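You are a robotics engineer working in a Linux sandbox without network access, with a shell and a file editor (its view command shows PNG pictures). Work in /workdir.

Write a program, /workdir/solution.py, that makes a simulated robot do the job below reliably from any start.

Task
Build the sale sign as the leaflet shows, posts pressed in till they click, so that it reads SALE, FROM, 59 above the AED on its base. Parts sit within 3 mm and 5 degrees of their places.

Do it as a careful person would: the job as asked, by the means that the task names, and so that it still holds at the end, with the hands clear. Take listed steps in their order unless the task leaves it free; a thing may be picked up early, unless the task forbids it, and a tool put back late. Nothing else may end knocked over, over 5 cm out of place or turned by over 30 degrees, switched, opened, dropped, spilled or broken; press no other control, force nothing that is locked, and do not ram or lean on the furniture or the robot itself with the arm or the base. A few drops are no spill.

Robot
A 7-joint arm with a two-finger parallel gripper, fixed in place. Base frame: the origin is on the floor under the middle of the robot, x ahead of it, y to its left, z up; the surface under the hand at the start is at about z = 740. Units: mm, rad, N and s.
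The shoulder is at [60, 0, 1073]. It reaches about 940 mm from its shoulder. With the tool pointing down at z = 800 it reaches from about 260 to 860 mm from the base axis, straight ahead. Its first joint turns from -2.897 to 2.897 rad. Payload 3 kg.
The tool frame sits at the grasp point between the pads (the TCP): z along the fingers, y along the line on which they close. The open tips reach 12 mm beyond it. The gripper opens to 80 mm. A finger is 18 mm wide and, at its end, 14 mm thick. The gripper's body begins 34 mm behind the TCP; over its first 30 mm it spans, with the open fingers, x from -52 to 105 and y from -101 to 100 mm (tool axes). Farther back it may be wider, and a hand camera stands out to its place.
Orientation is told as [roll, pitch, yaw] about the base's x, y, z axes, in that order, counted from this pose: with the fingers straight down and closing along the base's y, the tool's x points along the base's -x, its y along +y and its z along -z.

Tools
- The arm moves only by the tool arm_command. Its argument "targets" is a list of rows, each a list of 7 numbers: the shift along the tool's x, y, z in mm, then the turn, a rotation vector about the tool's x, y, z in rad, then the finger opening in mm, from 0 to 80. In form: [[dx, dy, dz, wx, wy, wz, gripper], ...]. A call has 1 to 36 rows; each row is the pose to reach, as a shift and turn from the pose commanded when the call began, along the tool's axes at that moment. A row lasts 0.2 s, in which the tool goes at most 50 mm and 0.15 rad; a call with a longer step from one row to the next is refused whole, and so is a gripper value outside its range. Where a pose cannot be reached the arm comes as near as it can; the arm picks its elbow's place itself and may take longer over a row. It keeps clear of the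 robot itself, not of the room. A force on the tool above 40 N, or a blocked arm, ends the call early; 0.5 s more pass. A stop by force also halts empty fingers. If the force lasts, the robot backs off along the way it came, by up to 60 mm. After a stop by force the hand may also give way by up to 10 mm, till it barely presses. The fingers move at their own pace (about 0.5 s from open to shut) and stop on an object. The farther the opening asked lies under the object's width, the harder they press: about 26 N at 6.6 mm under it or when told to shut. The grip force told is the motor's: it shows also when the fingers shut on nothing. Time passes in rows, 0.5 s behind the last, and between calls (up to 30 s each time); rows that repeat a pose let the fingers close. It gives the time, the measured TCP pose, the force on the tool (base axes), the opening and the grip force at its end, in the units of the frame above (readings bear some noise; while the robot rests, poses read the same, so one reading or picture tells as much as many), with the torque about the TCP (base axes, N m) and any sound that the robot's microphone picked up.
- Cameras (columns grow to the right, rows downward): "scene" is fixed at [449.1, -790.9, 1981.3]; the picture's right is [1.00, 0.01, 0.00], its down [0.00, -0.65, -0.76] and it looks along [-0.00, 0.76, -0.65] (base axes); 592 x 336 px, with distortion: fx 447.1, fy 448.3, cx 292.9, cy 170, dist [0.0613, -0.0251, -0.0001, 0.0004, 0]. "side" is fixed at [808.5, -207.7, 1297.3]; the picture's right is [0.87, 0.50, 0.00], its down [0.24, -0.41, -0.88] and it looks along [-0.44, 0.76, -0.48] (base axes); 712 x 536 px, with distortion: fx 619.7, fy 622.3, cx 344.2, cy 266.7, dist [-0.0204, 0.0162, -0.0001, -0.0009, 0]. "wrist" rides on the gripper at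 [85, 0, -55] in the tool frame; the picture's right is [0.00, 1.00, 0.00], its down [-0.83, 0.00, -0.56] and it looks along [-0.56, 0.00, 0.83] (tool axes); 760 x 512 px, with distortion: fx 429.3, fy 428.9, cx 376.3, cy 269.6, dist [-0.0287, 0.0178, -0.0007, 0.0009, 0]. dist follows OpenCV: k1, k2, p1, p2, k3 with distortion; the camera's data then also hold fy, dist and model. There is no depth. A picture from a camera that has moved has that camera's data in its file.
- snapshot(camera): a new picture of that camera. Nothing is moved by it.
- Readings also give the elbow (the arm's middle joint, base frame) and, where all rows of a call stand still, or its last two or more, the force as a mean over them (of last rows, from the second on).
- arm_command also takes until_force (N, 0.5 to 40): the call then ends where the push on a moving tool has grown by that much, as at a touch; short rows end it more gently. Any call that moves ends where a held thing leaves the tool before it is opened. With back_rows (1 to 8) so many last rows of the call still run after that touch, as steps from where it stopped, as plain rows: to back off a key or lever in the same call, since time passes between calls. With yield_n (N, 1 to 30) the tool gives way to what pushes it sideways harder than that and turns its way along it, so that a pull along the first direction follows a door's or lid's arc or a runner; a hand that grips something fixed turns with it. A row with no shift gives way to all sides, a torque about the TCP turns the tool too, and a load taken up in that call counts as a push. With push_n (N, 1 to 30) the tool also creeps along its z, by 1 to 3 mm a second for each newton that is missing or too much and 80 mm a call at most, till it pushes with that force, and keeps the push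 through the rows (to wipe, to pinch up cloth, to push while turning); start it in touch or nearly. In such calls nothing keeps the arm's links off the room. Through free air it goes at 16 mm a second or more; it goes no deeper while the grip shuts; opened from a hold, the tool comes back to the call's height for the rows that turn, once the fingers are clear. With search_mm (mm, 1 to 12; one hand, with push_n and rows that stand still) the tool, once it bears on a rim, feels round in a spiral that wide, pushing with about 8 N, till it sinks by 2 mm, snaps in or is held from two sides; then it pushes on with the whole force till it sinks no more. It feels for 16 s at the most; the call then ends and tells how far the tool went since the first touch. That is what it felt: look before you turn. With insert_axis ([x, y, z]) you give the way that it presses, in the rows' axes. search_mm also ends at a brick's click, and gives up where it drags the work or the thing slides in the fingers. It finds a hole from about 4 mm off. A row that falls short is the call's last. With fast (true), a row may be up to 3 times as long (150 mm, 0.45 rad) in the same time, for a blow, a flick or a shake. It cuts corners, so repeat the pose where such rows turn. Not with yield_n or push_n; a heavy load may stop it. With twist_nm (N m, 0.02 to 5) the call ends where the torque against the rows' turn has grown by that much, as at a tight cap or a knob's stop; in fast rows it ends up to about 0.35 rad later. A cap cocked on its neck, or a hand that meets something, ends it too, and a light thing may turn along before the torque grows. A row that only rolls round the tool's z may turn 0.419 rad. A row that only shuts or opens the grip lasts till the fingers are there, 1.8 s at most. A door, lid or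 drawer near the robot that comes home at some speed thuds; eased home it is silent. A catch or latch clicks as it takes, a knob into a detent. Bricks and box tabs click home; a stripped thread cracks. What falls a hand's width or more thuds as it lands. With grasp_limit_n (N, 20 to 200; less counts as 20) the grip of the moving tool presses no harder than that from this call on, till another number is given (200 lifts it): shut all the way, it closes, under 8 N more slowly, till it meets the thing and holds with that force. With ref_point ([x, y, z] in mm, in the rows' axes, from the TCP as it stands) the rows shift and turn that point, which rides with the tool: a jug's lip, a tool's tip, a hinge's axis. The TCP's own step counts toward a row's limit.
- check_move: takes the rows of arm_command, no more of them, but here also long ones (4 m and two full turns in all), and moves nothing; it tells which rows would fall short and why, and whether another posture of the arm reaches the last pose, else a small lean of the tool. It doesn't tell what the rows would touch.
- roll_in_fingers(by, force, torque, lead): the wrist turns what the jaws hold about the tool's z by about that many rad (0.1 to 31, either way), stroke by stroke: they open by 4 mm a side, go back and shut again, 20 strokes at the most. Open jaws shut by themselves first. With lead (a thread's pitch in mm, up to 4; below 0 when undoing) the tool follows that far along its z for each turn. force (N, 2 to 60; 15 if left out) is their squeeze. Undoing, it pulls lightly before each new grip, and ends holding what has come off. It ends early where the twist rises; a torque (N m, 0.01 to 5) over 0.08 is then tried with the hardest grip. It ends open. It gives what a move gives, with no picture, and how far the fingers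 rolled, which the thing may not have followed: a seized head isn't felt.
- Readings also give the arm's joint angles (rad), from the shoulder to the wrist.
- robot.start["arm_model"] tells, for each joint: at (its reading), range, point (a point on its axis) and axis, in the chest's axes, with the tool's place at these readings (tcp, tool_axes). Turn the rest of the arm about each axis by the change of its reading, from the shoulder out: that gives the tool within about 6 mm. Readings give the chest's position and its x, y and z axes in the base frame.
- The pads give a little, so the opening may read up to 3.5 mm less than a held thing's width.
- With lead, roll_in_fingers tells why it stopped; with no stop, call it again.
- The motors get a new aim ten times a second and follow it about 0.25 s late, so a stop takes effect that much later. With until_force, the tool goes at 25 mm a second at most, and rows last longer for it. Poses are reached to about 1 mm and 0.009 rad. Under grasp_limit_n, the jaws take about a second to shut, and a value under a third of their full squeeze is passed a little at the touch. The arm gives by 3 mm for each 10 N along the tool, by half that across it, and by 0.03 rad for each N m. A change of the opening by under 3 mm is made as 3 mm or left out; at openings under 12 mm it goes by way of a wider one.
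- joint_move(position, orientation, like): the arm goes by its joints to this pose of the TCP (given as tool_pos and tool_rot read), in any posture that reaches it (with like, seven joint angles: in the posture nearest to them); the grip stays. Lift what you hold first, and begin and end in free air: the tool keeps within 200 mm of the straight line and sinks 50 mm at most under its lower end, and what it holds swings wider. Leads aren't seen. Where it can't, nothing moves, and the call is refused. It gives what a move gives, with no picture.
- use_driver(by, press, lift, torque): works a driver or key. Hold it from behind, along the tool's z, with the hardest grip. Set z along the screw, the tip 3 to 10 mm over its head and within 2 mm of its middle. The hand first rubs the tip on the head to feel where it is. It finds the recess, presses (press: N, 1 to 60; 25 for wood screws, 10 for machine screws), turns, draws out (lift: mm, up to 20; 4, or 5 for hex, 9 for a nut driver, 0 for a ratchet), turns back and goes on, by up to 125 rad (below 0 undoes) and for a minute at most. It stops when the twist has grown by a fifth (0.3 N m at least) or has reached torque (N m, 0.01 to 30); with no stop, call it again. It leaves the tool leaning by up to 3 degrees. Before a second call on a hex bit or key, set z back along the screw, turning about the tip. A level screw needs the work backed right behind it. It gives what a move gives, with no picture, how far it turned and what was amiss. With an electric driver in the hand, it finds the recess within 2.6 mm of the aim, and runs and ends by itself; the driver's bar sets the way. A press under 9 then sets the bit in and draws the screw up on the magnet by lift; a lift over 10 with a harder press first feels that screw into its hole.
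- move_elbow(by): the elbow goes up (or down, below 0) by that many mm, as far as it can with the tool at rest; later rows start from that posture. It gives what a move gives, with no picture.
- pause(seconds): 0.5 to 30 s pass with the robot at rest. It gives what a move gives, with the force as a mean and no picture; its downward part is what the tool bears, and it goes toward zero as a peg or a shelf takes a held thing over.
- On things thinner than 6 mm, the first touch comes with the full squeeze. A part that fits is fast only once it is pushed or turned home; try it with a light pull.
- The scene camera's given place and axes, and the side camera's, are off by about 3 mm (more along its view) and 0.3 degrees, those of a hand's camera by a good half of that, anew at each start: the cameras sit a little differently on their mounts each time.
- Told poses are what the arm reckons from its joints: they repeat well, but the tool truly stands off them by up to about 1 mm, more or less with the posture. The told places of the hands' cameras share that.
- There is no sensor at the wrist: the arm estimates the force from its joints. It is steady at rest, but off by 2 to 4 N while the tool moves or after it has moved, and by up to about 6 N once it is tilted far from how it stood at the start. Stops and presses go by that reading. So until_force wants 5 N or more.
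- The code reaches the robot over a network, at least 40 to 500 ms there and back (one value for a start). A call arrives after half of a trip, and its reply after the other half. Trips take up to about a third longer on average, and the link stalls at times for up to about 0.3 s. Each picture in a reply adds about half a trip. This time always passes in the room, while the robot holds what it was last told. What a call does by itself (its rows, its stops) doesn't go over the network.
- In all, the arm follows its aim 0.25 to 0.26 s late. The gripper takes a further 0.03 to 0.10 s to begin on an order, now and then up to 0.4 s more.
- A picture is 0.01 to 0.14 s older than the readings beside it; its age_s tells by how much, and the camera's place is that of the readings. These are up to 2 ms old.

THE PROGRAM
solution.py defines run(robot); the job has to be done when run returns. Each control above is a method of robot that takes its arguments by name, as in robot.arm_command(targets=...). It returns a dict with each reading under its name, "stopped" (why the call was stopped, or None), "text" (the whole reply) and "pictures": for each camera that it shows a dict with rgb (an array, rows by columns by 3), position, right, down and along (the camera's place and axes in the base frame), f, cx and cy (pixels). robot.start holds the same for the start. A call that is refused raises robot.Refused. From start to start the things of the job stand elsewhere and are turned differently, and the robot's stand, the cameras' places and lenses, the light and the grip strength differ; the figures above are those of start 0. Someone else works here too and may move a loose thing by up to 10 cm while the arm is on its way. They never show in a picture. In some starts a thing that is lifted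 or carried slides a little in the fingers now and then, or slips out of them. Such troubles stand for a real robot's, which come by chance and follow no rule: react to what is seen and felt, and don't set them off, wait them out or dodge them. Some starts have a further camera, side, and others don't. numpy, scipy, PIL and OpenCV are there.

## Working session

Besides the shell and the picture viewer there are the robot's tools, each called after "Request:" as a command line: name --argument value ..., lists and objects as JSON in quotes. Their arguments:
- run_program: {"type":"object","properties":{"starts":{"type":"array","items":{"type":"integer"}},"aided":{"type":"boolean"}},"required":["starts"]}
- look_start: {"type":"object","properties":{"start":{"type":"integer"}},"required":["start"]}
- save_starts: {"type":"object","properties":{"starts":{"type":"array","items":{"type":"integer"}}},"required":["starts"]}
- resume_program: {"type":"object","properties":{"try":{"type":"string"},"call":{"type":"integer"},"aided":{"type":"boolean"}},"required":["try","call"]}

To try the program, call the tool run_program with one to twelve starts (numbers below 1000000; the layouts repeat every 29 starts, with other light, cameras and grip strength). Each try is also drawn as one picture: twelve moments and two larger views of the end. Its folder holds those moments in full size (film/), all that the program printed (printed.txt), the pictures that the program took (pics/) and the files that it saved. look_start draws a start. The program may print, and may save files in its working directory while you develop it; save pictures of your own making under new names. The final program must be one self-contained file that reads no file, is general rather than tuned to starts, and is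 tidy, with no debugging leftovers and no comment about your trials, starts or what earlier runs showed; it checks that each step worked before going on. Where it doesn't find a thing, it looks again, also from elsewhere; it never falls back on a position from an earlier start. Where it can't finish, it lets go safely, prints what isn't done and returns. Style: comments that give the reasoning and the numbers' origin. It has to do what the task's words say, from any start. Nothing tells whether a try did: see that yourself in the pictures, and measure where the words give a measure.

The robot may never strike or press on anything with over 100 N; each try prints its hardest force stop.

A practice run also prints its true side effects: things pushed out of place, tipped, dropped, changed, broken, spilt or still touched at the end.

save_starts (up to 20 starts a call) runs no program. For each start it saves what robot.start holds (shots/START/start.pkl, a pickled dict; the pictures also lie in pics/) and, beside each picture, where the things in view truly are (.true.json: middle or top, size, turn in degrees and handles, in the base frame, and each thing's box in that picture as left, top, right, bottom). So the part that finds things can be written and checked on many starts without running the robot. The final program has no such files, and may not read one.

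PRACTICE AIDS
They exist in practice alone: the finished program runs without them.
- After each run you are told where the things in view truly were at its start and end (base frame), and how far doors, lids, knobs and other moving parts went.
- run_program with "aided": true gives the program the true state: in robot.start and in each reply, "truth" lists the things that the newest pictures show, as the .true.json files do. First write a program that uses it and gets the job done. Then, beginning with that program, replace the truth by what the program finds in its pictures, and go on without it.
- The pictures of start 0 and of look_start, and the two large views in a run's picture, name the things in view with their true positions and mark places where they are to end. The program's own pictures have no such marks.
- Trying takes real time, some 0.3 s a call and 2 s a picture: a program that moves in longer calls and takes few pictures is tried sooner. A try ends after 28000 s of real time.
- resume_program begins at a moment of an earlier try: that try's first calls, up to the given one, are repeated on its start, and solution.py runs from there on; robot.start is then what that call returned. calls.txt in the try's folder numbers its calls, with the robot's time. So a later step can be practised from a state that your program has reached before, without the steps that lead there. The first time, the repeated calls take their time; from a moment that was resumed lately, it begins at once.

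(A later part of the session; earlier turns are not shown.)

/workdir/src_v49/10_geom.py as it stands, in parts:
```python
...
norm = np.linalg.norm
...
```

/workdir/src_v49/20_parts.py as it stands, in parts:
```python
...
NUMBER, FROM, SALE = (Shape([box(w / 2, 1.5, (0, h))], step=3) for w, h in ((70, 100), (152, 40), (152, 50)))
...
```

Request:
run_program --starts '[136,137,138,139,140,141,142,143,144,145,146,147]'

```text
start 136: the program ran to its end; ended at 544 s after 314 calls; force stops 0; side effects: none; picture: runs/049_start136/film.png
truly, at the start (base frame, mm): sign base middle [359.0, 343.0, 757.0], turned 22.0 degrees; number nine card middle [302.0, 756.0, 798.0], turned -49.0 degrees; number five card middle [413.0, 628.0, 798.0], turned -49.0 degrees; red word strip middle [269.0, 602.0, 768.0], turned -49.0 degrees; white word strip middle [315.0, 642.0, 773.0], turned -49.0 degrees; black top bar middle [542.0, 527.0, 748.0], turned -28.0 degrees; long post middle [598.0, 207.0, 862.0], turned -76.0 degrees; short post middle [583.0, 265.0, 809.0], turned -76.0 degrees; long post middle [612.0, 149.0, 862.0], turned -76.0 degrees; post holder middle [598.0, 207.0, 754.0], turned -76.0 degrees
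truly, at the end (base frame, mm): sign base middle [359.0, 343.0, 757.0], turned 22.0 degrees; number nine card middle [397.0, 358.0, 824.0], turned 22.0 degrees; number five card middle [321.0, 327.0, 824.0], turned 22.0 degrees; red word strip middle [359.0, 343.0, 894.0], turned 23.0 degrees; white word strip middle [360.0, 343.0, 939.0], turned 22.0 degrees; black top bar middle [359.0, 343.0, 974.0], turned -157.0 degrees; long post middle [284.0, 312.0, 868.0], turned -158.0 degrees; short post middle [359.0, 343.0, 814.0], turned -158.0 degrees; long post middle [435.0, 374.0, 868.0], turned -157.0 degrees; post holder middle [599.0, 207.0, 754.0], turned -77.0 degrees
Trying again: the first long post slipped out of the fingers.
Trying again: the second long post slipped out of the fingers.
The sign is built.

start 137: the program ran to its end; ended at 424 s after 251 calls; force stops 0; side effects: none; picture: runs/049_start137/film.png
truly, at the start (base frame, mm): sign base middle [523.0, 538.0, 757.0], turned -117.0 degrees; number nine card middle [356.0, 841.0, 798.0], turned -60.0 degrees; number five card middle [442.0, 695.0, 798.0], turned -60.0 degrees; red word strip middle [297.0, 696.0, 768.0], turned -60.0 degrees; white word strip middle [348.0, 727.0, 773.0], turned -60.0 degrees; black top bar middle [517.0, 233.0, 748.0], turned 176.0 degrees; long post middle [683.0, 333.0, 862.0], turned -54.0 degrees; short post middle [648.0, 382.0, 809.0], turned -54.0 degrees; long post middle [719.0, 285.0, 862.0], turned -54.0 degrees
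truly, at the end (base frame, mm): sign base middle [523.0, 538.0, 757.0], turned -117.0 degrees; number nine card middle [504.0, 502.0, 824.0], turned -117.0 degrees; number five card middle [541.0, 574.0, 824.0], turned -117.0 degrees; red word strip middle [523.0, 538.0, 894.0], turned -117.0 degrees; white word strip middle [523.0, 538.0, 939.0], turned -117.0 degrees; black top bar middle [523.0, 538.0, 974.0], turned 62.0 degrees; long post middle [485.0, 465.0, 868.0], turned 63.0 degrees; short post middle [523.0, 538.0, 814.0], turned -117.0 degrees; long post middle [560.0, 610.0, 868.0], turned 63.0 degrees; number three card middle [388.0, 753.0, 798.0], turned -58.0 degrees; card rack middle [338.0, 722.0, 751.0], turned -58.0 degrees
The sign is built.

start 138: the program ran to its end; ended at 450 s after 248 calls; force stops 0; side effects: none; picture: runs/049_start138/film.png
truly, at the start (base frame, mm): sign base middle [483.0, 580.0, 757.0], turned -164.0 degrees; number nine card middle [59.0, 791.0, 798.0], turned -17.0 degrees; number five card middle [221.0, 740.0, 798.0], turned -17.0 degrees; red word strip middle [113.0, 643.0, 768.0], turned -17.0 degrees; white word strip middle [130.0, 701.0, 773.0], turned -17.0 degrees; black top bar middle [463.0, 211.0, 748.0], turned -87.0 degrees; long post middle [648.0, 420.0, 862.0], turned -58.0 degrees; short post middle [616.0, 471.0, 809.0], turned -58.0 degrees; long post middle [680.0, 369.0, 862.0], turned -58.0 degrees
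truly, at the end (base frame, mm): sign base middle [483.0, 580.0, 757.0], turned -164.0 degrees; number nine card middle [443.0, 569.0, 824.0], turned -164.0 degrees; number five card middle [522.0, 591.0, 824.0], turned -164.0 degrees; red word strip middle [483.0, 580.0, 894.0], turned -164.0 degrees; white word strip middle [482.0, 580.0, 939.0], turned -164.0 degrees; black top bar middle [483.0, 581.0, 974.0], turned 16.0 degrees; long post middle [404.0, 558.0, 868.0], turned -164.0 degrees; short post middle [483.0, 580.0, 814.0], turned -164.0 degrees; long post middle [561.0, 602.0, 868.0], turned 16.0 degrees; number three card middle [140.0, 766.0, 798.0], turned -17.0 degrees; card rack middle [122.0, 706.0, 751.0], turned -17.0 degrees; sale sign leaflet middle [653.0, 762.0, 873.0], turned -42.0 degrees
The sign is built.

start 139: the program ran to its end; ended at 737 s after 356 calls; force stops 0; side effects: none; picture: runs/049_start139/film.png
truly, at the start (base frame, mm): sign base middle [362.0, 433.0, 757.0], turned -34.0 degrees; number nine card middle [226.0, 759.0, 798.0], turned -79.0 degrees; number five card middle [259.0, 592.0, 798.0], turned -79.0 degrees; red word strip middle [122.0, 641.0, 768.0], turned -79.0 degrees; white word strip middle [181.0, 653.0, 773.0], turned -79.0 degrees; black top bar middle [477.0, 66.0, 748.0], turned 100.0 degrees; long post middle [658.0, 316.0, 862.0], turned -49.0 degrees; short post middle [618.0, 361.0, 809.0], turned -49.0 degrees; long post middle [697.0, 271.0, 862.0], turned -49.0 degrees; post holder middle [658.0, 316.0, 754.0], turned -49.0 degrees; number three card middle [243.0, 675.0, 798.0], turned -79.0 degrees
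truly, at the end (base frame, mm): sign base middle [362.0, 433.0, 757.0], turned -34.0 degrees; number nine card middle [396.0, 410.0, 824.0], turned -35.0 degrees; number five card middle [328.0, 456.0, 824.0], turned -35.0 degrees; red word strip middle [362.0, 433.0, 894.0], turned -34.0 degrees; white word strip middle [362.0, 433.0, 939.0], turned -34.0 degrees; black top bar middle [363.0, 432.0, 974.0], turned 146.0 degrees; long post middle [430.0, 387.0, 868.0], turned 145.0 degrees; short post middle [362.0, 433.0, 814.0], turned -34.0 degrees; long post middle [295.0, 479.0, 868.0], turned -34.0 degrees
The top bar has shifted in the fingers, so it is set down and taken anew.
Trying again: the top bar slipped out of the fingers.
The sign is built.

start 140: the program ran to its end; ended at 599 s after 298 calls; force stops 0; side effects: none; picture: runs/049_start140/film.png
truly, at the start (base frame, mm): sign base middle [476.0, 515.0, 757.0], turned 121.0 degrees; number nine card middle [288.0, 817.0, 798.0], turned -63.0 degrees; number five card middle [367.0, 666.0, 798.0], turned -63.0 degrees; red word strip middle [221.0, 675.0, 768.0], turned -63.0 degrees; white word strip middle [275.0, 703.0, 773.0], turned -63.0 degrees; black top bar middle [612.0, 568.0, 748.0], turned 136.0 degrees; long post middle [634.0, 327.0, 862.0], turned -9.0 degrees; short post middle [575.0, 336.0, 809.0], turned -9.0 degrees; long post middle [694.0, 318.0, 862.0], turned -9.0 degrees; post holder middle [634.0, 327.0, 754.0], turned -9.0 degrees
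truly, at the end (base frame, mm): sign base middle [476.0, 515.0, 757.0], turned 121.0 degrees; number nine card middle [456.0, 550.0, 824.0], turned 121.0 degrees; number five card middle [497.0, 480.0, 824.0], turned 120.0 degrees; red word strip middle [477.0, 515.0, 894.0], turned 121.0 degrees; white word strip middle [477.0, 515.0, 939.0], turned 120.0 degrees; black top bar middle [476.0, 516.0, 974.0], turned 120.0 degrees; long post middle [518.0, 445.0, 868.0], turned 121.0 degrees; short post middle [476.0, 515.0, 814.0], turned -60.0 degrees; long post middle [435.0, 585.0, 868.0], turned 121.0 degrees; sale sign leaflet middle [745.0, 634.0, 873.0], turned -43.0 degrees; number three card middle [316.0, 724.0, 798.0], turned -63.0 degrees
Trying again: the 9 slipped out of the fingers.
The sign is built.

start 141: the program ran to its end; ended at 449 s after 262 calls; force stops 0; side effects: none; picture: runs/049_start141/film.png
truly, at the start (base frame, mm): sign base middle [466.0, 259.0, 757.0], turned -11.0 degrees; number nine card middle [541.0, 594.0, 798.0], turned -74.0 degrees; number five card middle [588.0, 431.0, 798.0], turned -74.0 degrees; red word strip middle [447.0, 468.0, 768.0], turned -74.0 degrees; white word strip middle [505.0, 485.0, 773.0], turned -74.0 degrees; black top bar middle [507.0, 62.0, 748.0], turned -83.0 degrees; long post middle [697.0, 87.0, 862.0], turned -93.0 degrees; short post middle [701.0, 147.0, 809.0], turned -93.0 degrees; long post middle [694.0, 27.0, 862.0], turned -93.0 degrees; post holder middle [697.0, 87.0, 754.0], turned -93.0 degrees
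truly, at the end (base frame, mm): sign base middle [466.0, 259.0, 757.0], turned -11.0 degrees; number nine card middle [506.0, 252.0, 824.0], turned -11.0 degrees; number five card middle [426.0, 267.0, 824.0], turned -11.0 degrees; red word strip middle [467.0, 259.0, 894.0], turned -11.0 degrees; white word strip middle [467.0, 259.0, 939.0], turned -11.0 degrees; black top bar middle [467.0, 259.0, 974.0], turned -11.0 degrees; long post middle [547.0, 244.0, 868.0], turned 169.0 degrees; short post middle [466.0, 259.0, 814.0], turned -11.0 degrees; long post middle [386.0, 275.0, 868.0], turned -11.0 degrees; post holder middle [697.0, 87.0, 754.0], turned -93.0 degrees
Trying again: the top bar is not where it was.
The sign is built.

start 142: the program ran to its end; ended at 582 s after 323 calls; force stops 0; side effects: none; picture: runs/049_start142/film.png
truly, at the start (base frame, mm): sign base middle [404.0, 596.0, 757.0], turned -135.0 degrees; number nine card middle [165.0, 764.0, 798.0], turned -72.0 degrees; number five card middle [218.0, 602.0, 798.0], turned -72.0 degrees; red word strip middle [76.0, 635.0, 768.0], turned -72.0 degrees; white word strip middle [133.0, 653.0, 773.0], turned -72.0 degrees; black top bar middle [397.0, 247.0, 748.0], turned -73.0 degrees; long post middle [636.0, 348.0, 862.0], turned -59.0 degrees; short post middle [605.0, 400.0, 809.0], turned -59.0 degrees; long post middle [667.0, 297.0, 862.0], turned -59.0 degrees
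truly, at the end (base frame, mm): sign base middle [404.0, 596.0, 757.0], turned -135.0 degrees; number nine card middle [375.0, 567.0, 824.0], turned -135.0 degrees; number five card middle [433.0, 624.0, 824.0], turned -135.0 degrees; red word strip middle [404.0, 596.0, 894.0], turned -135.0 degrees; white word strip middle [404.0, 595.0, 939.0], turned -135.0 degrees; black top bar middle [404.0, 595.0, 974.0], turned 45.0 degrees; long post middle [346.0, 538.0, 868.0], turned -136.0 degrees; short post middle [404.0, 596.0, 814.0], turned -135.0 degrees; long post middle [462.0, 653.0, 868.0], turned -136.0 degrees; number three card middle [191.0, 683.0, 798.0], turned -72.0 degrees; card rack middle [132.0, 664.0, 751.0], turned -72.0 degrees; sale sign leaflet middle [648.0, 719.0, 873.0], turned -49.0 degrees
Trying again: the first long post slipped out of the fingers.
Trying again: the short post slipped out of the fingers.
Trying again: the top bar is not where it was.
The sign is built.

start 143: the program ran to its end; ended at 683 s after 338 calls; force stops 0; side effects: none; picture: runs/049_start143/film.png
truly, at the start (base frame, mm): sign base middle [360.0, 483.0, 757.0], turned -153.0 degrees; number nine card middle [223.0, 852.0, 798.0], turned -65.0 degrees; number five card middle [295.0, 699.0, 798.0], turned -65.0 degrees; red word strip middle [150.0, 713.0, 768.0], turned -65.0 degrees; white word strip middle [204.0, 739.0, 773.0], turned -65.0 degrees; black top bar middle [472.0, 340.0, 748.0], turned -146.0 degrees; long post middle [670.0, 416.0, 862.0], turned -55.0 degrees; short post middle [636.0, 466.0, 809.0], turned -55.0 degrees; long post middle [704.0, 367.0, 862.0], turned -55.0 degrees; post holder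 middle [670.0, 416.0, 754.0], turned -55.0 degrees
truly, at the end (base frame, mm): sign base middle [360.0, 483.0, 757.0], turned -153.0 degrees; number nine card middle [324.0, 465.0, 824.0], turned -153.0 degrees; number five card middle [396.0, 502.0, 824.0], turned -153.0 degrees; red word strip middle [359.0, 483.0, 894.0], turned -153.0 degrees; white word strip middle [359.0, 484.0, 939.0], turned -153.0 degrees; black top bar middle [359.0, 483.0, 974.0], turned 27.0 degrees; long post middle [287.0, 446.0, 868.0], turned -153.0 degrees; short post middle [360.0, 483.0, 814.0], turned -153.0 degrees; long post middle [432.0, 521.0, 868.0], turned -153.0 degrees; number three card middle [253.0, 758.0, 798.0], turned -65.0 degrees; card rack middle [194.0, 730.0, 751.0], turned -65.0 degrees
Trying again: the second long post slipped out of the fingers.
Trying again: the top bar slipped out of the fingers.
The sign is built.

start 144: the program ran to its end; ended at 386 s after 226 calls; force stops 0; side effects: none; picture: runs/049_start144/film.png
truly, at the start (base frame, mm): sign base middle [450.0, 408.0, 757.0], turned 36.0 degrees; number nine card middle [318.0, 711.0, 798.0], turned -41.0 degrees; number five card middle [448.0, 601.0, 798.0], turned -41.0 degrees; red word strip middle [309.0, 554.0, 768.0], turned -41.0 degrees; white word strip middle [348.0, 600.0, 773.0], turned -41.0 degrees; black top bar middle [548.0, 157.0, 748.0], turned -180.0 degrees; long post middle [628.0, 307.0, 862.0], turned -42.0 degrees; short post middle [583.0, 346.0, 809.0], turned -42.0 degrees; long post middle [673.0, 267.0, 862.0], turned -42.0 degrees; number three card middle [383.0, 656.0, 798.0], turned -41.0 degrees; card rack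 middle [342.0, 608.0, 751.0], turned -41.0 degrees
truly, at the end (base frame, mm): sign base middle [450.0, 408.0, 757.0], turned 36.0 degrees; number nine card middle [483.0, 431.0, 824.0], turned 36.0 degrees; number five card middle [417.0, 383.0, 824.0], turned 36.0 degrees; red word strip middle [450.0, 408.0, 894.0], turned 36.0 degrees; white word strip middle [450.0, 408.0, 939.0], turned 35.0 degrees; black top bar middle [450.0, 408.0, 974.0], turned 35.0 degrees; long post middle [384.0, 360.0, 868.0], turned -144.0 degrees; short post middle [450.0, 408.0, 814.0], turned -144.0 degrees; long post middle [516.0, 455.0, 868.0], turned 36.0 degrees; post holder middle [628.0, 307.0, 754.0], turned -42.0 degrees
The sign is built.

start 145: the program ran to its end; ended at 565 s after 302 calls; force stops 0; side effects: none; picture: runs/049_start145/film.png
truly, at the start (base frame, mm): sign base middle [337.0, 422.0, 757.0], turned 48.0 degrees; number nine card middle [283.0, 840.0, 798.0], turned -28.0 degrees; number five card middle [433.0, 759.0, 798.0], turned -28.0 degrees; red word strip middle [308.0, 685.0, 768.0], turned -28.0 degrees; white word strip middle [336.0, 737.0, 773.0], turned -28.0 degrees; black top bar middle [407.0, 266.0, 748.0], turned -11.0 degrees; long post middle [638.0, 363.0, 862.0], turned -20.0 degrees; short post middle [581.0, 383.0, 809.0], turned -20.0 degrees; long post middle [694.0, 342.0, 862.0], turned -20.0 degrees; card rack middle [329.0, 744.0, 751.0], turned -28.0 degrees
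truly, at the end (base frame, mm): sign base middle [337.0, 422.0, 757.0], turned 48.0 degrees; number nine card middle [364.0, 452.0, 824.0], turned 48.0 degrees; number five card middle [310.0, 391.0, 824.0], turned 48.0 degrees; red word strip middle [337.0, 422.0, 894.0], turned 48.0 degrees; white word strip middle [338.0, 423.0, 939.0], turned 48.0 degrees; black top bar middle [338.0, 422.0, 974.0], turned 48.0 degrees; long post middle [392.0, 483.0, 868.0], turned 48.0 degrees; short post middle [337.0, 422.0, 814.0], turned 48.0 degrees; long post middle [283.0, 361.0, 868.0], turned 48.0 degrees; post holder middle [638.0, 362.0, 754.0], turned -20.0 degrees
Trying again: the top bar is not where it was.
The sign is built.

start 146: the program ran to its end; ended at 522 s after 277 calls; force stops 0; side effects: none; picture: runs/049_start146/film.png
truly, at the start (base frame, mm): sign base middle [434.0, 387.0, 757.0], turned -172.0 degrees; number nine card middle [227.0, 774.0, 798.0], turned -13.0 degrees; number five card middle [393.0, 736.0, 798.0], turned -13.0 degrees; red word strip middle [292.0, 631.0, 768.0], turned -13.0 degrees; white word strip middle [305.0, 689.0, 773.0], turned -13.0 degrees; black top bar middle [572.0, 537.0, 748.0], turned 119.0 degrees; long post middle [713.0, 281.0, 862.0], turned -76.0 degrees; short post middle [699.0, 339.0, 809.0], turned -76.0 degrees; long post middle [727.0, 223.0, 862.0], turned -76.0 degrees
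truly, at the end (base frame, mm): sign base middle [434.0, 387.0, 757.0], turned -172.0 degrees; number nine card middle [394.0, 381.0, 824.0], turned -171.0 degrees; number five card middle [474.0, 393.0, 824.0], turned -172.0 degrees; red word strip middle [434.0, 387.0, 894.0], turned -172.0 degrees; white word strip middle [434.0, 387.0, 939.0], turned -172.0 degrees; black top bar middle [434.0, 388.0, 974.0], turned 8.0 degrees; long post middle [515.0, 399.0, 868.0], turned 9.0 degrees; short post middle [434.0, 387.0, 814.0], turned 9.0 degrees; long post middle [354.0, 375.0, 868.0], turned -171.0 degrees; number three card middle [310.0, 755.0, 798.0], turned -13.0 degrees; card rack middle [296.0, 694.0, 751.0], turned -13.0 degrees; sale sign leaflet middle [767.0, 628.0, 873.0], turned -49.0 degrees
The sign is built.

start 147: the program ran to its end; ended at 454 s after 287 calls; force stops 0; side effects: none; picture: runs/049_start147/film.png
truly, at the start (base frame, mm): sign base middle [386.0, 454.0, 757.0], turned -79.0 degrees; number nine card middle [237.0, 832.0, 798.0], turned -38.0 degrees; number five card middle [370.0, 727.0, 798.0], turned -38.0 degrees; red word strip middle [234.0, 675.0, 768.0], turned -38.0 degrees; white word strip middle [271.0, 722.0, 773.0], turned -38.0 degrees; black top bar middle [701.0, 601.0, 748.0], turned 147.0 degrees; long post middle [676.0, 370.0, 862.0], turned -74.0 degrees; short post middle [660.0, 428.0, 809.0], turned -74.0 degrees; long post middle [693.0, 312.0, 862.0], turned -74.0 degrees; post holder middle [676.0, 370.0, 754.0], turned -74.0 degrees
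truly, at the end (base frame, mm): sign base middle [386.0, 454.0, 757.0], turned -79.0 degrees; number nine card middle [394.0, 413.0, 824.0], turned -79.0 degrees; number five card middle [378.0, 493.0, 824.0], turned -79.0 degrees; red word strip middle [386.0, 454.0, 894.0], turned -79.0 degrees; white word strip middle [386.0, 453.0, 939.0], turned -79.0 degrees; black top bar middle [386.0, 454.0, 974.0], turned -79.0 degrees; long post middle [402.0, 374.0, 868.0], turned -79.0 degrees; short post middle [386.0, 454.0, 814.0], turned -79.0 degrees; long post middle [370.0, 534.0, 868.0], turned 101.0 degrees
The sign is built.
```

```bash
cd /workdir; ls runs/049_start139 runs/049_start139/film; cat runs/049_start139/printed.txt | head; grep -c "" runs/049_start139/calls.txt; grep -il "thud" runs/049_*/calls.txt
```

```text
runs/049_start139:
calls.txt
film
film.png
pics
printed.txt
solution.py

runs/049_start139/film:
00_0s.png
01_36s.png
02_71s.png
03_93s.png
04_119s.png
05_157s.png
06_226s.png
07_287s.png
08_364s.png
09_455s.png
10_631s.png
11_737s.png
The top bar has shifted in the fingers, so it is set down and taken anew.
Trying again: the top bar slipped out of the fingers.
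The sign is built.
356
```

View /workdir/runs/049_start139/film.png

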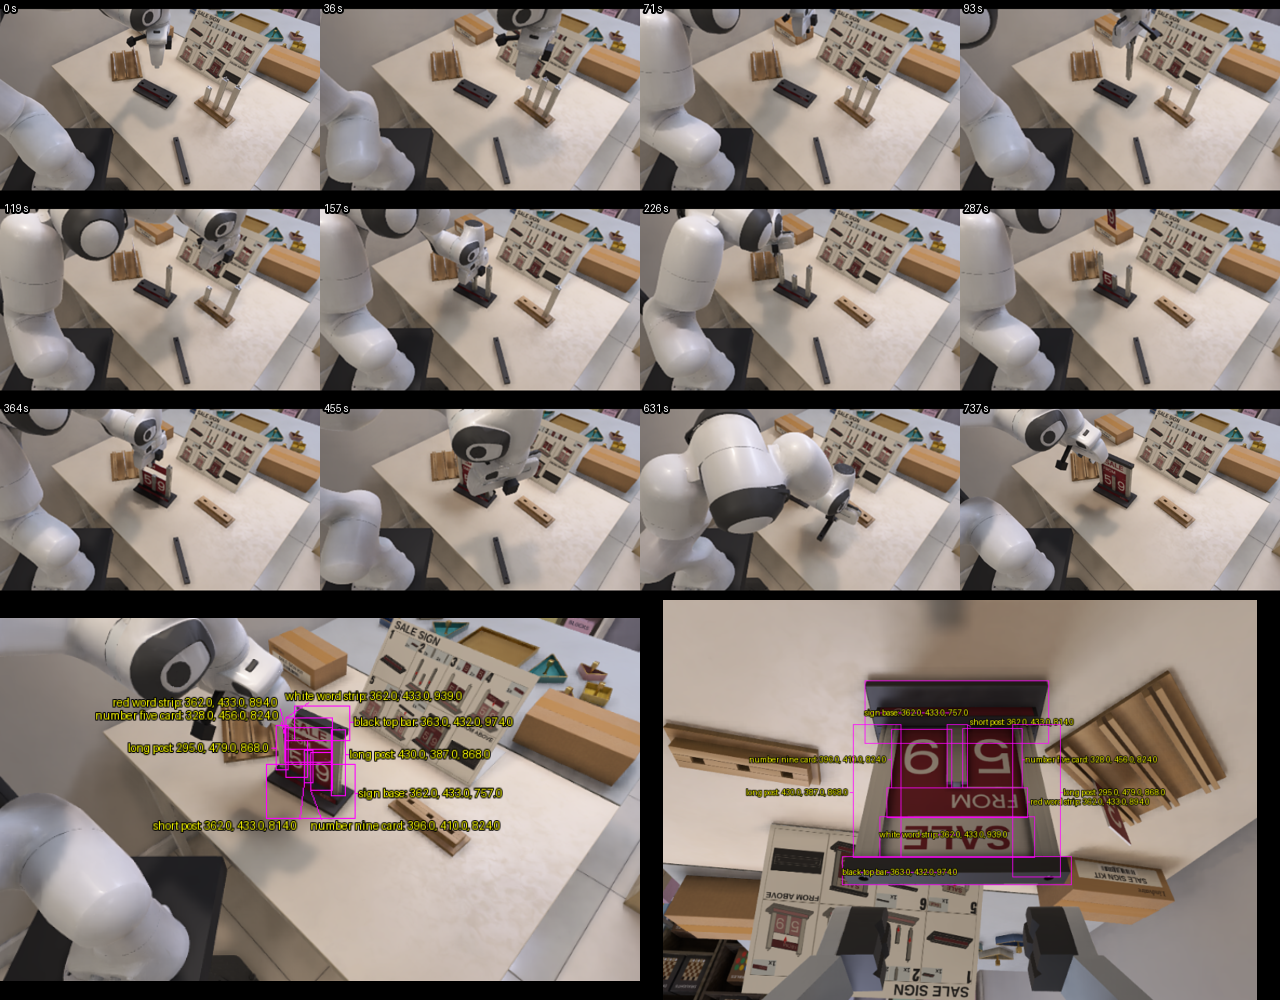

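```bash
cd /workdir/dev; cat > meas.py <<'EOF'
"""rows: start; then x y z yaw of base, 9, 5, FROM, SALE, bar, long, short, long (as reported at the end)"""
import sys, numpy as np
for row in sys.stdin:
    v=np.array(row.split(),float); s=int(v[0]); P=v[1:].reshape(9,4); b=P[0]; a=np.radians(b[3]); u=np.array([np.cos(a),np.sin(a)])
    side=np.sign((P[6,:2]-b[:2])@u)
    want=[(41,824),(-41,824),(0,894),(0,939),(0,974),(82*side,868),(0,814),(-82*side,868)]
    d=[np.linalg.norm(p[:3]-np.r_[b[:2]+x*u,z]) for p,(x,z) in zip(P[1:],want)]
    t=[abs((p[3]-b[3]+h/2)%h-h/2) for p,h in zip(P[1:],[360]*4+[180]*4)]
    print(s,'worst offset %.1f mm, worst turn %.0f deg'%(max(d),max(t)))
EOF
python meas.py <<'EOF'
136 359 343 757 22 397 358 824 22 321 327 824 22 359 343 894 23 360 343 939 22 359 343 974 -157 284 312 868 -158 359 343 814 -158 435 374 868 -157
137 523 538 757 -117 504 502 824 -117 541 574 824 -117 523 538 894 -117 523 538 939 -117 523 538 974 62 485 465 868 63 523 538 814 -117 560 610 868 63
138 483 580 757 -164 443 569 824 -164 522 591 824 -164 483 580 894 -164 482 580 939 -164 483 581 974 16 404 558 868 -164 483 580 814 -164 561 602 868 16
139 362 433 757 -34 396 410 824 -35 328 456 824 -35 362 433 894 -34 362 433 939 -34 363 432 974 146 430 387 868 145 362 433 814 -34 295 479 868 -34
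140 476 515 757 121 456 550 824 121 497 480 824 120 477 515 894 121 477 515 939 120 476 516 974 120 518 445 868 121 476 515 814 -60 435 585 868 121
141 466 259 757 -11 506 252 824 -11 426 267 824 -11 467 259 894 -11 467 259 939 -11 467 259 974 -11 547 244 868 169 466 259 814 -11 386 275 868 -11
142 404 596 757 -135 375 567 824 -135 433 624 824 -135 404 596 894 -135 404 595 939 -135 404 595 974 45 346 538 868 -136 404 596 814 -135 462 653 868 -136
143 360 483 757 -153 324 465 824 -153 396 502 824 -153 359 483 894 -153 359 484 939 -153 359 483 974 27 287 446 868 -153 360 483 814 -153 432 521 868 -153
144 450 408 757 36 483 431 824 36 417 383 824 36 450 408 894 36 450 408 939 35 450 408 974 35 384 360 868 -144 450 408 814 -144 516 455 868 36
145 337 422 757 48 364 452 824 48 310 391 824 48 337 422 894 48 338 423 939 48 338 422 974 48 392 483 868 48 337 422 814 48 283 361 868 48
146 434 387 757 -172 394 381 824 -171 474 393 824 -172 434 387 894 -172 434 387 939 -172 434 388 974 8 515 399 868 9 434 387 814 9 354 375 868 -171
147 386 454 757 -79 394 413 824 -79 378 493 824 -79 386 454 894 -79 386 453 939 -79 386 454 974 -79 402 374 868 -79 386 454 814 -79 370 534 868 101
EOF
cd ..; python - <<'EOF'
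from PIL import Image
import glob
ims=[Image.open(f).convert('RGB').crop((660,600,1260,1000)).resize((400,267)) for f in sorted(glob.glob('runs/049_*/film.png'))]
S=Image.new('RGB',(1600,801))
for i,m in enumerate(ims): S.paste(m,(400*(i%4),267*(i//4)))
S.save('v/ends49.png')
EOF
```

```text
136 worst offset 1.1 mm, worst turn 1 deg
137 worst offset 1.1 mm, worst turn 1 deg
138 worst offset 1.0 mm, worst turn 0 deg
139 worst offset 1.4 mm, worst turn 1 deg
140 worst offset 1.3 mm, worst turn 1 deg
141 worst offset 1.0 mm, worst turn 0 deg
142 worst offset 1.0 mm, worst turn 1 deg
143 worst offset 1.4 mm, worst turn 0 deg
144 worst offset 1.2 mm, worst turn 1 deg
145 worst offset 1.4 mm, worst turn 0 deg
146 worst offset 1.3 mm, worst turn 1 deg
147 worst offset 1.3 mm, worst turn 0 deg
```

View /workdir/v/ends49.png

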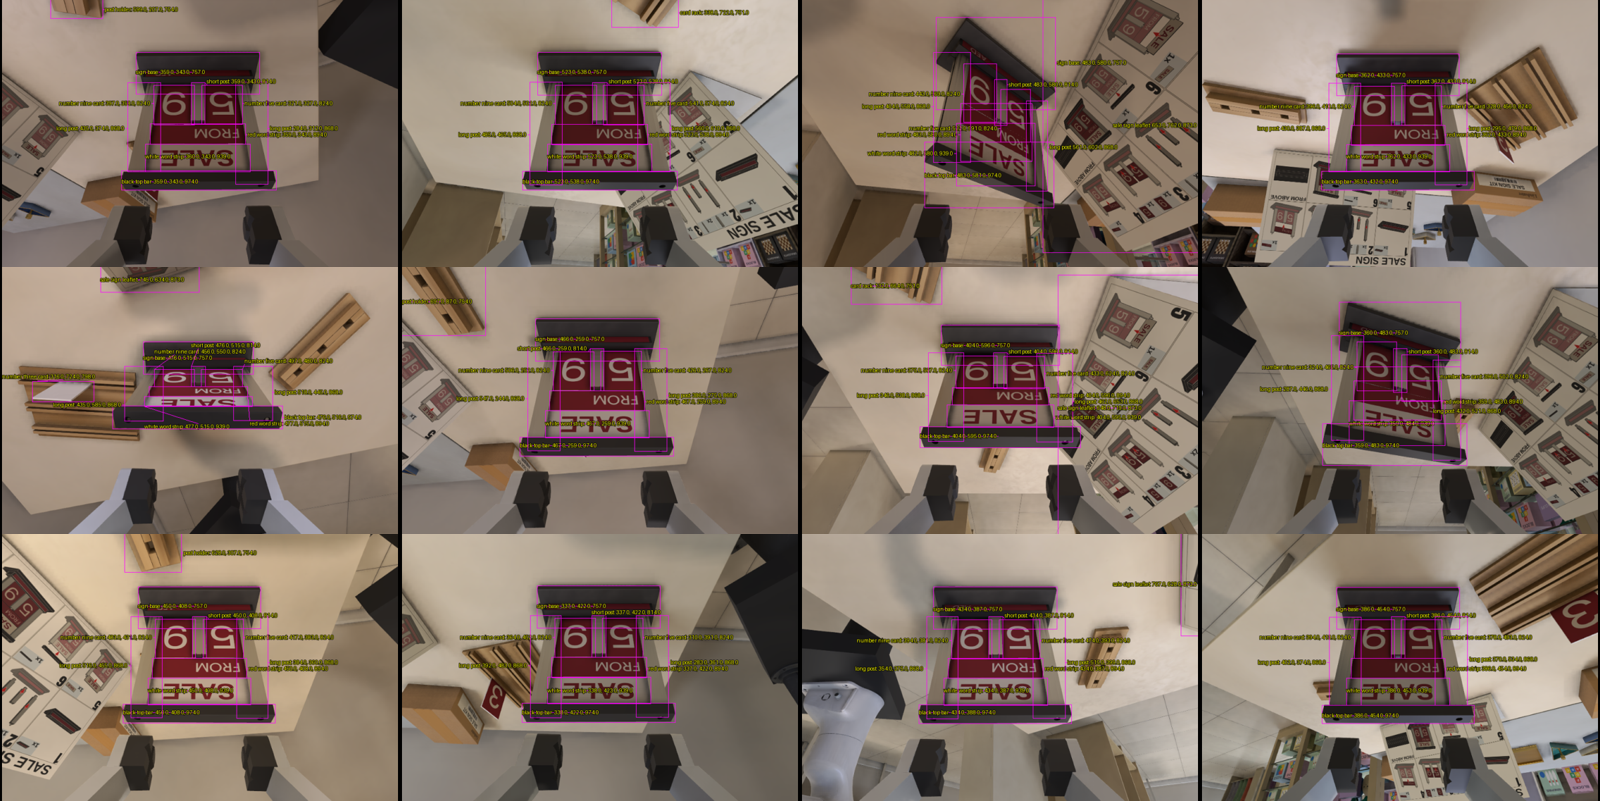

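Request:
run_program --starts '[148,149,150,151,152,153,154,155,156,157,158,159]'

```text
start 148: the program ran to its end; ended at 795 s after 427 calls; force stops 0; side effects: none; picture: runs/050_start148/film.png
truly, at the start (base frame, mm): sign base middle [508.0, 560.0, 757.0], turned 42.0 degrees; number nine card middle [281.0, 832.0, 798.0], turned -40.0 degrees; number five card middle [411.0, 723.0, 798.0], turned -40.0 degrees; red word strip middle [273.0, 675.0, 768.0], turned -40.0 degrees; white word strip middle [312.0, 721.0, 773.0], turned -40.0 degrees; black top bar middle [527.0, 333.0, 748.0], turned -30.0 degrees; long post middle [693.0, 424.0, 862.0], turned -52.0 degrees; short post middle [656.0, 472.0, 809.0], turned -52.0 degrees; long post middle [730.0, 377.0, 862.0], turned -52.0 degrees; card rack middle [306.0, 730.0, 751.0], turned -40.0 degrees; number three card middle [346.0, 778.0, 798.0], turned -40.0 degrees
truly, at the end (base frame, mm): sign base middle [420.0, 523.0, 757.0], turned 45.0 degrees; number nine card middle [449.0, 552.0, 824.0], turned 45.0 degrees; number five card middle [391.0, 494.0, 824.0], turned 45.0 degrees; red word strip middle [420.0, 523.0, 894.0], turned 45.0 degrees; white word strip middle [420.0, 523.0, 939.0], turned 44.0 degrees; black top bar middle [420.0, 523.0, 974.0], turned -135.0 degrees; long post middle [362.0, 466.0, 868.0], turned -135.0 degrees; short post middle [420.0, 523.0, 814.0], turned -135.0 degrees; long post middle [478.0, 580.0, 868.0], turned 45.0 degrees; post holder middle [693.0, 424.0, 754.0], turned -52.0 degrees; sale sign leaflet middle [656.0, 745.0, 873.0], turned -47.0 degrees
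Trying again: the base is not where it was.
The first long post has shifted in the fingers, so it is set down and taken anew.
Trying again: the 5 slipped out of the fingers.
Trying again: the 5 is not where it was.
Trying again: the 5 has shifted in the fingers.
Trying again: the top bar has shifted in the fingers.
The sign is built.

start 149: the program ran to its end; ended at 512 s after 238 calls; force stops 0; side effects: none; picture: runs/050_start149/film.png
truly, at the start (base frame, mm): sign base middle [507.0, 499.0, 757.0], turned 148.0 degrees; number nine card middle [128.0, 687.0, 798.0], turned -17.0 degrees; number five card middle [290.0, 636.0, 798.0], turned -17.0 degrees; red word strip middle [181.0, 539.0, 768.0], turned -17.0 degrees; white word strip middle [199.0, 597.0, 773.0], turned -17.0 degrees; black top bar middle [581.0, 177.0, 748.0], turned -72.0 degrees; long post middle [730.0, 374.0, 862.0], turned -38.0 degrees; short post middle [683.0, 411.0, 809.0], turned -38.0 degrees; long post middle [777.0, 336.0, 862.0], turned -38.0 degrees
truly, at the end (base frame, mm): sign base middle [507.0, 499.0, 757.0], turned 148.0 degrees; number nine card middle [472.0, 521.0, 824.0], turned 148.0 degrees; number five card middle [541.0, 478.0, 824.0], turned 148.0 degrees; red word strip middle [507.0, 499.0, 894.0], turned 148.0 degrees; white word strip middle [507.0, 499.0, 939.0], turned 148.0 degrees; black top bar middle [508.0, 499.0, 974.0], turned 148.0 degrees; long post middle [576.0, 456.0, 868.0], turned -32.0 degrees; short post middle [507.0, 499.0, 814.0], turned -32.0 degrees; long post middle [438.0, 542.0, 868.0], turned 148.0 degrees; sale sign leaflet middle [780.0, 607.0, 873.0], turned -50.0 degrees
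The sign is built.

start 150: the program ran to its end; ended at 403 s after 236 calls; force stops 0; side effects: none; picture: runs/050_start150/film.png
truly, at the start (base frame, mm): sign base middle [389.0, 493.0, 757.0], turned -129.0 degrees; number nine card middle [187.0, 745.0, 798.0], turned -54.0 degrees; number five card middle [286.0, 607.0, 798.0], turned -54.0 degrees; red word strip middle [141.0, 595.0, 768.0], turned -54.0 degrees; white word strip middle [190.0, 630.0, 773.0], turned -54.0 degrees; black top bar middle [576.0, 605.0, 748.0], turned 91.0 degrees; long post middle [529.0, 333.0, 862.0], turned -72.0 degrees; short post middle [510.0, 390.0, 809.0], turned -72.0 degrees; long post middle [548.0, 276.0, 862.0], turned -72.0 degrees; number three card middle [237.0, 676.0, 798.0], turned -54.0 degrees; card rack middle [186.0, 640.0, 751.0], turned -54.0 degrees
truly, at the end (base frame, mm): sign base middle [389.0, 493.0, 757.0], turned -129.0 degrees; number nine card middle [363.0, 461.0, 824.0], turned -129.0 degrees; number five card middle [415.0, 524.0, 824.0], turned -129.0 degrees; red word strip middle [389.0, 492.0, 894.0], turned -129.0 degrees; white word strip middle [389.0, 492.0, 939.0], turned -129.0 degrees; black top bar middle [389.0, 492.0, 974.0], turned 51.0 degrees; long post middle [338.0, 430.0, 868.0], turned -129.0 degrees; short post middle [389.0, 493.0, 814.0], turned -129.0 degrees; long post middle [441.0, 556.0, 868.0], turned 51.0 degrees; number three card middle [238.0, 677.0, 798.0], turned -54.0 degrees; card rack middle [187.0, 640.0, 751.0], turned -54.0 degrees
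The sign is built.

start 151: the program ran to its end; ended at 463 s after 287 calls; force stops 0; side effects: none; picture: runs/050_start151/film.png
truly, at the start (base frame, mm): sign base middle [369.0, 413.0, 757.0], turned -108.0 degrees; number nine card middle [111.0, 781.0, 798.0], turned -16.0 degrees; number five card middle [274.0, 735.0, 798.0], turned -16.0 degrees; red word strip middle [168.0, 635.0, 768.0], turned -16.0 degrees; white word strip middle [185.0, 692.0, 773.0], turned -16.0 degrees; black top bar middle [523.0, 216.0, 748.0], turned 64.0 degrees; long post middle [641.0, 492.0, 862.0], turned -32.0 degrees; short post middle [590.0, 524.0, 809.0], turned -32.0 degrees; long post middle [691.0, 461.0, 862.0], turned -32.0 degrees; post holder middle [641.0, 492.0, 754.0], turned -32.0 degrees; card rack middle [176.0, 697.0, 751.0], turned -16.0 degrees; number three card middle [193.0, 758.0, 798.0], turned -16.0 degrees
truly, at the end (base frame, mm): sign base middle [369.0, 413.0, 757.0], turned -108.0 degrees; number nine card middle [357.0, 375.0, 824.0], turned -108.0 degrees; number five card middle [382.0, 452.0, 824.0], turned -108.0 degrees; red word strip middle [369.0, 413.0, 894.0], turned -108.0 degrees; white word strip middle [369.0, 413.0, 939.0], turned -108.0 degrees; black top bar middle [371.0, 412.0, 981.0], turned -109.0 degrees; long post middle [394.0, 491.0, 868.0], turned 72.0 degrees; short post middle [369.0, 413.0, 814.0], turned 72.0 degrees; long post middle [345.0, 335.0, 868.0], turned 72.0 degrees; number three card middle [192.0, 756.0, 798.0], turned -16.0 degrees; card rack middle [175.0, 696.0, 751.0], turned -16.0 degrees
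Trying again: the top bar slipped out of the fingers.
The sign is built.

start 152: the program ran to its end; ended at 425 s after 238 calls; force stops 0; side effects: none; picture: runs/050_start152/film.png
truly, at the start (base frame, mm): sign base middle [436.0, 387.0, 757.0], turned -127.0 degrees; number nine card middle [276.0, 711.0, 798.0], turned -20.0 degrees; number five card middle [436.0, 653.0, 798.0], turned -20.0 degrees; red word strip middle [323.0, 561.0, 768.0], turned -20.0 degrees; white word strip middle [343.0, 618.0, 773.0], turned -20.0 degrees; black top bar middle [676.0, 261.0, 748.0], turned -49.0 degrees; long post middle [749.0, 345.0, 862.0], turned -21.0 degrees; short post middle [693.0, 367.0, 809.0], turned -21.0 degrees; long post middle [805.0, 323.0, 862.0], turned -21.0 degrees
truly, at the end (base frame, mm): sign base middle [436.0, 387.0, 757.0], turned -127.0 degrees; number nine card middle [411.0, 355.0, 824.0], turned -128.0 degrees; number five card middle [461.0, 420.0, 824.0], turned -127.0 degrees; red word strip middle [437.0, 388.0, 894.0], turned -127.0 degrees; white word strip middle [437.0, 388.0, 939.0], turned -127.0 degrees; black top bar middle [436.0, 387.0, 974.0], turned -127.0 degrees; long post middle [486.0, 452.0, 868.0], turned -127.0 degrees; short post middle [436.0, 387.0, 814.0], turned 53.0 degrees; long post middle [386.0, 322.0, 868.0], turned -127.0 degrees; number three card middle [356.0, 682.0, 798.0], turned -20.0 degrees; card rack middle [335.0, 624.0, 751.0], turned -20.0 degrees
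The sign is built.

start 153: the program ran to its end; ended at 445 s after 265 calls; force stops 0; side effects: none; picture: runs/050_start153/film.png
truly, at the start (base frame, mm): sign base middle [435.0, 482.0, 757.0], turned 108.0 degrees; number nine card middle [160.0, 843.0, 798.0], turned -34.0 degrees; number five card middle [301.0, 748.0, 798.0], turned -34.0 degrees; red word strip middle [169.0, 686.0, 768.0], turned -34.0 degrees; white word strip middle [202.0, 736.0, 773.0], turned -34.0 degrees; black top bar middle [569.0, 591.0, 748.0], turned -52.0 degrees; long post middle [663.0, 370.0, 862.0], turned -49.0 degrees; short post middle [624.0, 416.0, 809.0], turned -49.0 degrees; long post middle [702.0, 324.0, 862.0], turned -49.0 degrees; post holder middle [663.0, 370.0, 754.0], turned -49.0 degrees
truly, at the end (base frame, mm): sign base middle [435.0, 482.0, 757.0], turned 108.0 degrees; number nine card middle [422.0, 521.0, 824.0], turned 109.0 degrees; number five card middle [448.0, 444.0, 824.0], turned 108.0 degrees; red word strip middle [435.0, 483.0, 894.0], turned 108.0 degrees; white word strip middle [436.0, 482.0, 939.0], turned 108.0 degrees; black top bar middle [435.0, 482.0, 974.0], turned -72.0 degrees; long post middle [461.0, 405.0, 868.0], turned 109.0 degrees; short post middle [435.0, 482.0, 814.0], turned -72.0 degrees; long post middle [409.0, 560.0, 868.0], turned 109.0 degrees; sale sign leaflet middle [720.0, 733.0, 873.0], turned -52.0 degrees; post holder middle [663.0, 370.0, 754.0], turned -49.0 degrees
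The sign is built.

start 154: the program ran to its end; ended at 551 s after 328 calls; force stops 0; side effects: none; picture: runs/050_start154/film.png
truly, at the start (base frame, mm): sign base middle [416.0, 340.0, 757.0], turned -54.0 degrees; number nine card middle [313.0, 830.0, 798.0], turned -38.0 degrees; number five card middle [447.0, 726.0, 798.0], turned -38.0 degrees; red word strip middle [312.0, 673.0, 768.0], turned -38.0 degrees; white word strip middle [348.0, 720.0, 773.0], turned -38.0 degrees; black top bar middle [530.0, 486.0, 748.0], turned -66.0 degrees; long post middle [663.0, 291.0, 862.0], turned -35.0 degrees; short post middle [614.0, 326.0, 809.0], turned -35.0 degrees; long post middle [711.0, 256.0, 862.0], turned -35.0 degrees; sale sign leaflet middle [721.0, 567.0, 873.0], turned -43.0 degrees
truly, at the end (base frame, mm): sign base middle [416.0, 340.0, 757.0], turned -54.0 degrees; number nine card middle [440.0, 307.0, 824.0], turned -54.0 degrees; number five card middle [392.0, 374.0, 824.0], turned -54.0 degrees; red word strip middle [416.0, 341.0, 894.0], turned -54.0 degrees; white word strip middle [417.0, 340.0, 939.0], turned -54.0 degrees; black top bar middle [417.0, 339.0, 974.0], turned 126.0 degrees; long post middle [369.0, 406.0, 868.0], turned 126.0 degrees; short post middle [416.0, 340.0, 814.0], turned 126.0 degrees; long post middle [464.0, 274.0, 868.0], turned -54.0 degrees
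Trying again: the top bar slipped out of the fingers.
Trying again: the top bar is not where it was.
The sign is built.

start 155: the program ran to its end; ended at 415 s after 238 calls; force stops 0; side effects: none; picture: runs/050_start155/film.png
truly, at the start (base frame, mm): sign base middle [393.0, 442.0, 757.0], turned -145.0 degrees; number nine card middle [279.0, 773.0, 798.0], turned -61.0 degrees; number five card middle [362.0, 625.0, 798.0], turned -61.0 degrees; red word strip middle [217.0, 629.0, 768.0], turned -61.0 degrees; white word strip middle [269.0, 658.0, 773.0], turned -61.0 degrees; black top bar middle [524.0, 278.0, 748.0], turned 118.0 degrees; long post middle [662.0, 402.0, 862.0], turned -40.0 degrees; short post middle [616.0, 440.0, 809.0], turned -40.0 degrees; long post middle [708.0, 364.0, 862.0], turned -40.0 degrees
truly, at the end (base frame, mm): sign base middle [393.0, 442.0, 757.0], turned -145.0 degrees; number nine card middle [359.0, 420.0, 824.0], turned -145.0 degrees; number five card middle [427.0, 466.0, 824.0], turned -145.0 degrees; red word strip middle [393.0, 443.0, 894.0], turned -145.0 degrees; white word strip middle [393.0, 443.0, 939.0], turned -146.0 degrees; black top bar middle [393.0, 443.0, 974.0], turned -146.0 degrees; long post middle [460.0, 489.0, 868.0], turned -145.0 degrees; short post middle [393.0, 442.0, 814.0], turned 35.0 degrees; long post middle [326.0, 396.0, 868.0], turned -146.0 degrees; number three card middle [320.0, 699.0, 798.0], turned -61.0 degrees; card rack middle [266.0, 668.0, 751.0], turned -61.0 degrees
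The sign is built.

start 156: the program ran to its end; ended at 685 s after 365 calls; force stops 0; side effects: none; picture: runs/050_start156/film.png
truly, at the start (base frame, mm): sign base middle [506.0, 512.0, 757.0], turned 75.0 degrees; number nine card middle [220.0, 736.0, 798.0], turned -46.0 degrees; number five card middle [338.0, 613.0, 798.0], turned -46.0 degrees; red word strip middle [196.0, 581.0, 768.0], turned -46.0 degrees; white word strip middle [239.0, 622.0, 773.0], turned -46.0 degrees; black top bar middle [544.0, 209.0, 748.0], turned 126.0 degrees; long post middle [640.0, 309.0, 862.0], turned -33.0 degrees; short post middle [590.0, 342.0, 809.0], turned -33.0 degrees; long post middle [691.0, 276.0, 862.0], turned -33.0 degrees; number three card middle [279.0, 675.0, 798.0], turned -46.0 degrees
truly, at the end (base frame, mm): sign base middle [506.0, 512.0, 757.0], turned 75.0 degrees; number nine card middle [516.0, 551.0, 824.0], turned 76.0 degrees; number five card middle [496.0, 473.0, 824.0], turned 75.0 degrees; red word strip middle [506.0, 511.0, 894.0], turned 75.0 degrees; white word strip middle [506.0, 512.0, 939.0], turned 75.0 degrees; black top bar middle [506.0, 512.0, 974.0], turned 75.0 degrees; long post middle [485.0, 433.0, 868.0], turned 76.0 degrees; short post middle [506.0, 512.0, 814.0], turned 75.0 degrees; long post middle [526.0, 591.0, 868.0], turned 76.0 degrees; sale sign leaflet middle [812.0, 606.0, 873.0], turned -46.0 degrees; post holder middle [640.0, 309.0, 754.0], turned -33.0 degrees
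Trying again: the short post slipped out of the fingers.
Trying again: the short post has shifted in the fingers.
The sign is built.

start 157: the program ran to its end; ended at 394 s after 233 calls; force stops 0; side effects: none; picture: runs/050_start157/film.png
truly, at the start (base frame, mm): sign base middle [426.0, 486.0, 757.0], turned 26.0 degrees; number nine card middle [292.0, 792.0, 798.0], turned -63.0 degrees; number five card middle [369.0, 640.0, 798.0], turned -63.0 degrees; red word strip middle [224.0, 650.0, 768.0], turned -63.0 degrees; white word strip middle [277.0, 678.0, 773.0], turned -63.0 degrees; black top bar middle [571.0, 123.0, 748.0], turned -68.0 degrees; long post middle [624.0, 378.0, 862.0], turned -12.0 degrees; short post middle [565.0, 391.0, 809.0], turned -12.0 degrees; long post middle [682.0, 366.0, 862.0], turned -12.0 degrees; post holder middle [624.0, 378.0, 754.0], turned -12.0 degrees
truly, at the end (base frame, mm): sign base middle [425.0, 486.0, 757.0], turned 26.0 degrees; number nine card middle [462.0, 504.0, 824.0], turned 26.0 degrees; number five card middle [389.0, 468.0, 824.0], turned 26.0 degrees; red word strip middle [425.0, 486.0, 894.0], turned 27.0 degrees; white word strip middle [426.0, 487.0, 939.0], turned 26.0 degrees; black top bar middle [426.0, 486.0, 974.0], turned -154.0 degrees; long post middle [352.0, 450.0, 868.0], turned 27.0 degrees; short post middle [425.0, 486.0, 814.0], turned -154.0 degrees; long post middle [499.0, 522.0, 868.0], turned 26.0 degrees; post holder middle [623.0, 377.0, 754.0], turned -12.0 degrees; sale sign leaflet middle [736.0, 572.0, 873.0], turned -50.0 degrees
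The sign is built.

start 158: the program ran to its end; ended at 549 s after 304 calls; force stops 0; side effects: none; picture: runs/050_start158/film.png
truly, at the start (base frame, mm): sign base middle [449.0, 393.0, 757.0], turned -55.0 degrees; number nine card middle [386.0, 804.0, 798.0], turned -68.0 degrees; number five card middle [449.0, 646.0, 798.0], turned -68.0 degrees; red word strip middle [305.0, 670.0, 768.0], turned -68.0 degrees; white word strip middle [361.0, 692.0, 773.0], turned -68.0 degrees; black top bar middle [732.0, 519.0, 748.0], turned 119.0 degrees; long post middle [646.0, 428.0, 862.0], turned -63.0 degrees; short post middle [619.0, 481.0, 809.0], turned -63.0 degrees; long post middle [673.0, 374.0, 862.0], turned -63.0 degrees
truly, at the end (base frame, mm): sign base middle [449.0, 393.0, 757.0], turned -55.0 degrees; number nine card middle [473.0, 359.0, 824.0], turned -55.0 degrees; number five card middle [425.0, 427.0, 824.0], turned -55.0 degrees; red word strip middle [449.0, 393.0, 894.0], turned -55.0 degrees; white word strip middle [449.0, 393.0, 939.0], turned -55.0 degrees; black top bar middle [450.0, 392.0, 974.0], turned 125.0 degrees; long post middle [496.0, 326.0, 868.0], turned -54.0 degrees; short post middle [449.0, 393.0, 814.0], turned -55.0 degrees; long post middle [402.0, 459.0, 868.0], turned 125.0 degrees
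The sign is built.

start 159: the program ran to its end; ended at 499 s after 246 calls; force stops 0; side effects: none; picture: runs/050_start159/film.png
truly, at the start (base frame, mm): sign base middle [399.0, 472.0, 757.0], turned -127.0 degrees; number nine card middle [285.0, 775.0, 798.0], turned -58.0 degrees; number five card middle [375.0, 631.0, 798.0], turned -58.0 degrees; red word strip middle [229.0, 628.0, 768.0], turned -58.0 degrees; white word strip middle [280.0, 660.0, 773.0], turned -58.0 degrees; black top bar middle [590.0, 597.0, 748.0], turned 119.0 degrees; long post middle [689.0, 302.0, 862.0], turned -24.0 degrees; short post middle [634.0, 327.0, 809.0], turned -24.0 degrees; long post middle [743.0, 277.0, 862.0], turned -24.0 degrees; number three card middle [330.0, 703.0, 798.0], turned -58.0 degrees; card rack middle [277.0, 670.0, 751.0], turned -58.0 degrees
truly, at the end (base frame, mm): sign base middle [399.0, 472.0, 757.0], turned -127.0 degrees; number nine card middle [375.0, 439.0, 824.0], turned -127.0 degrees; number five card middle [424.0, 505.0, 824.0], turned -126.0 degrees; red word strip middle [400.0, 473.0, 894.0], turned -127.0 degrees; white word strip middle [400.0, 473.0, 939.0], turned -127.0 degrees; black top bar middle [400.0, 473.0, 974.0], turned 53.0 degrees; long post middle [351.0, 406.0, 868.0], turned -127.0 degrees; short post middle [399.0, 472.0, 814.0], turned -126.0 degrees; long post middle [448.0, 537.0, 868.0], turned -126.0 degrees; number three card middle [330.0, 703.0, 798.0], turned -58.0 degrees; card rack middle [277.0, 670.0, 751.0], turned -58.0 degrees
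The sign is built.
```

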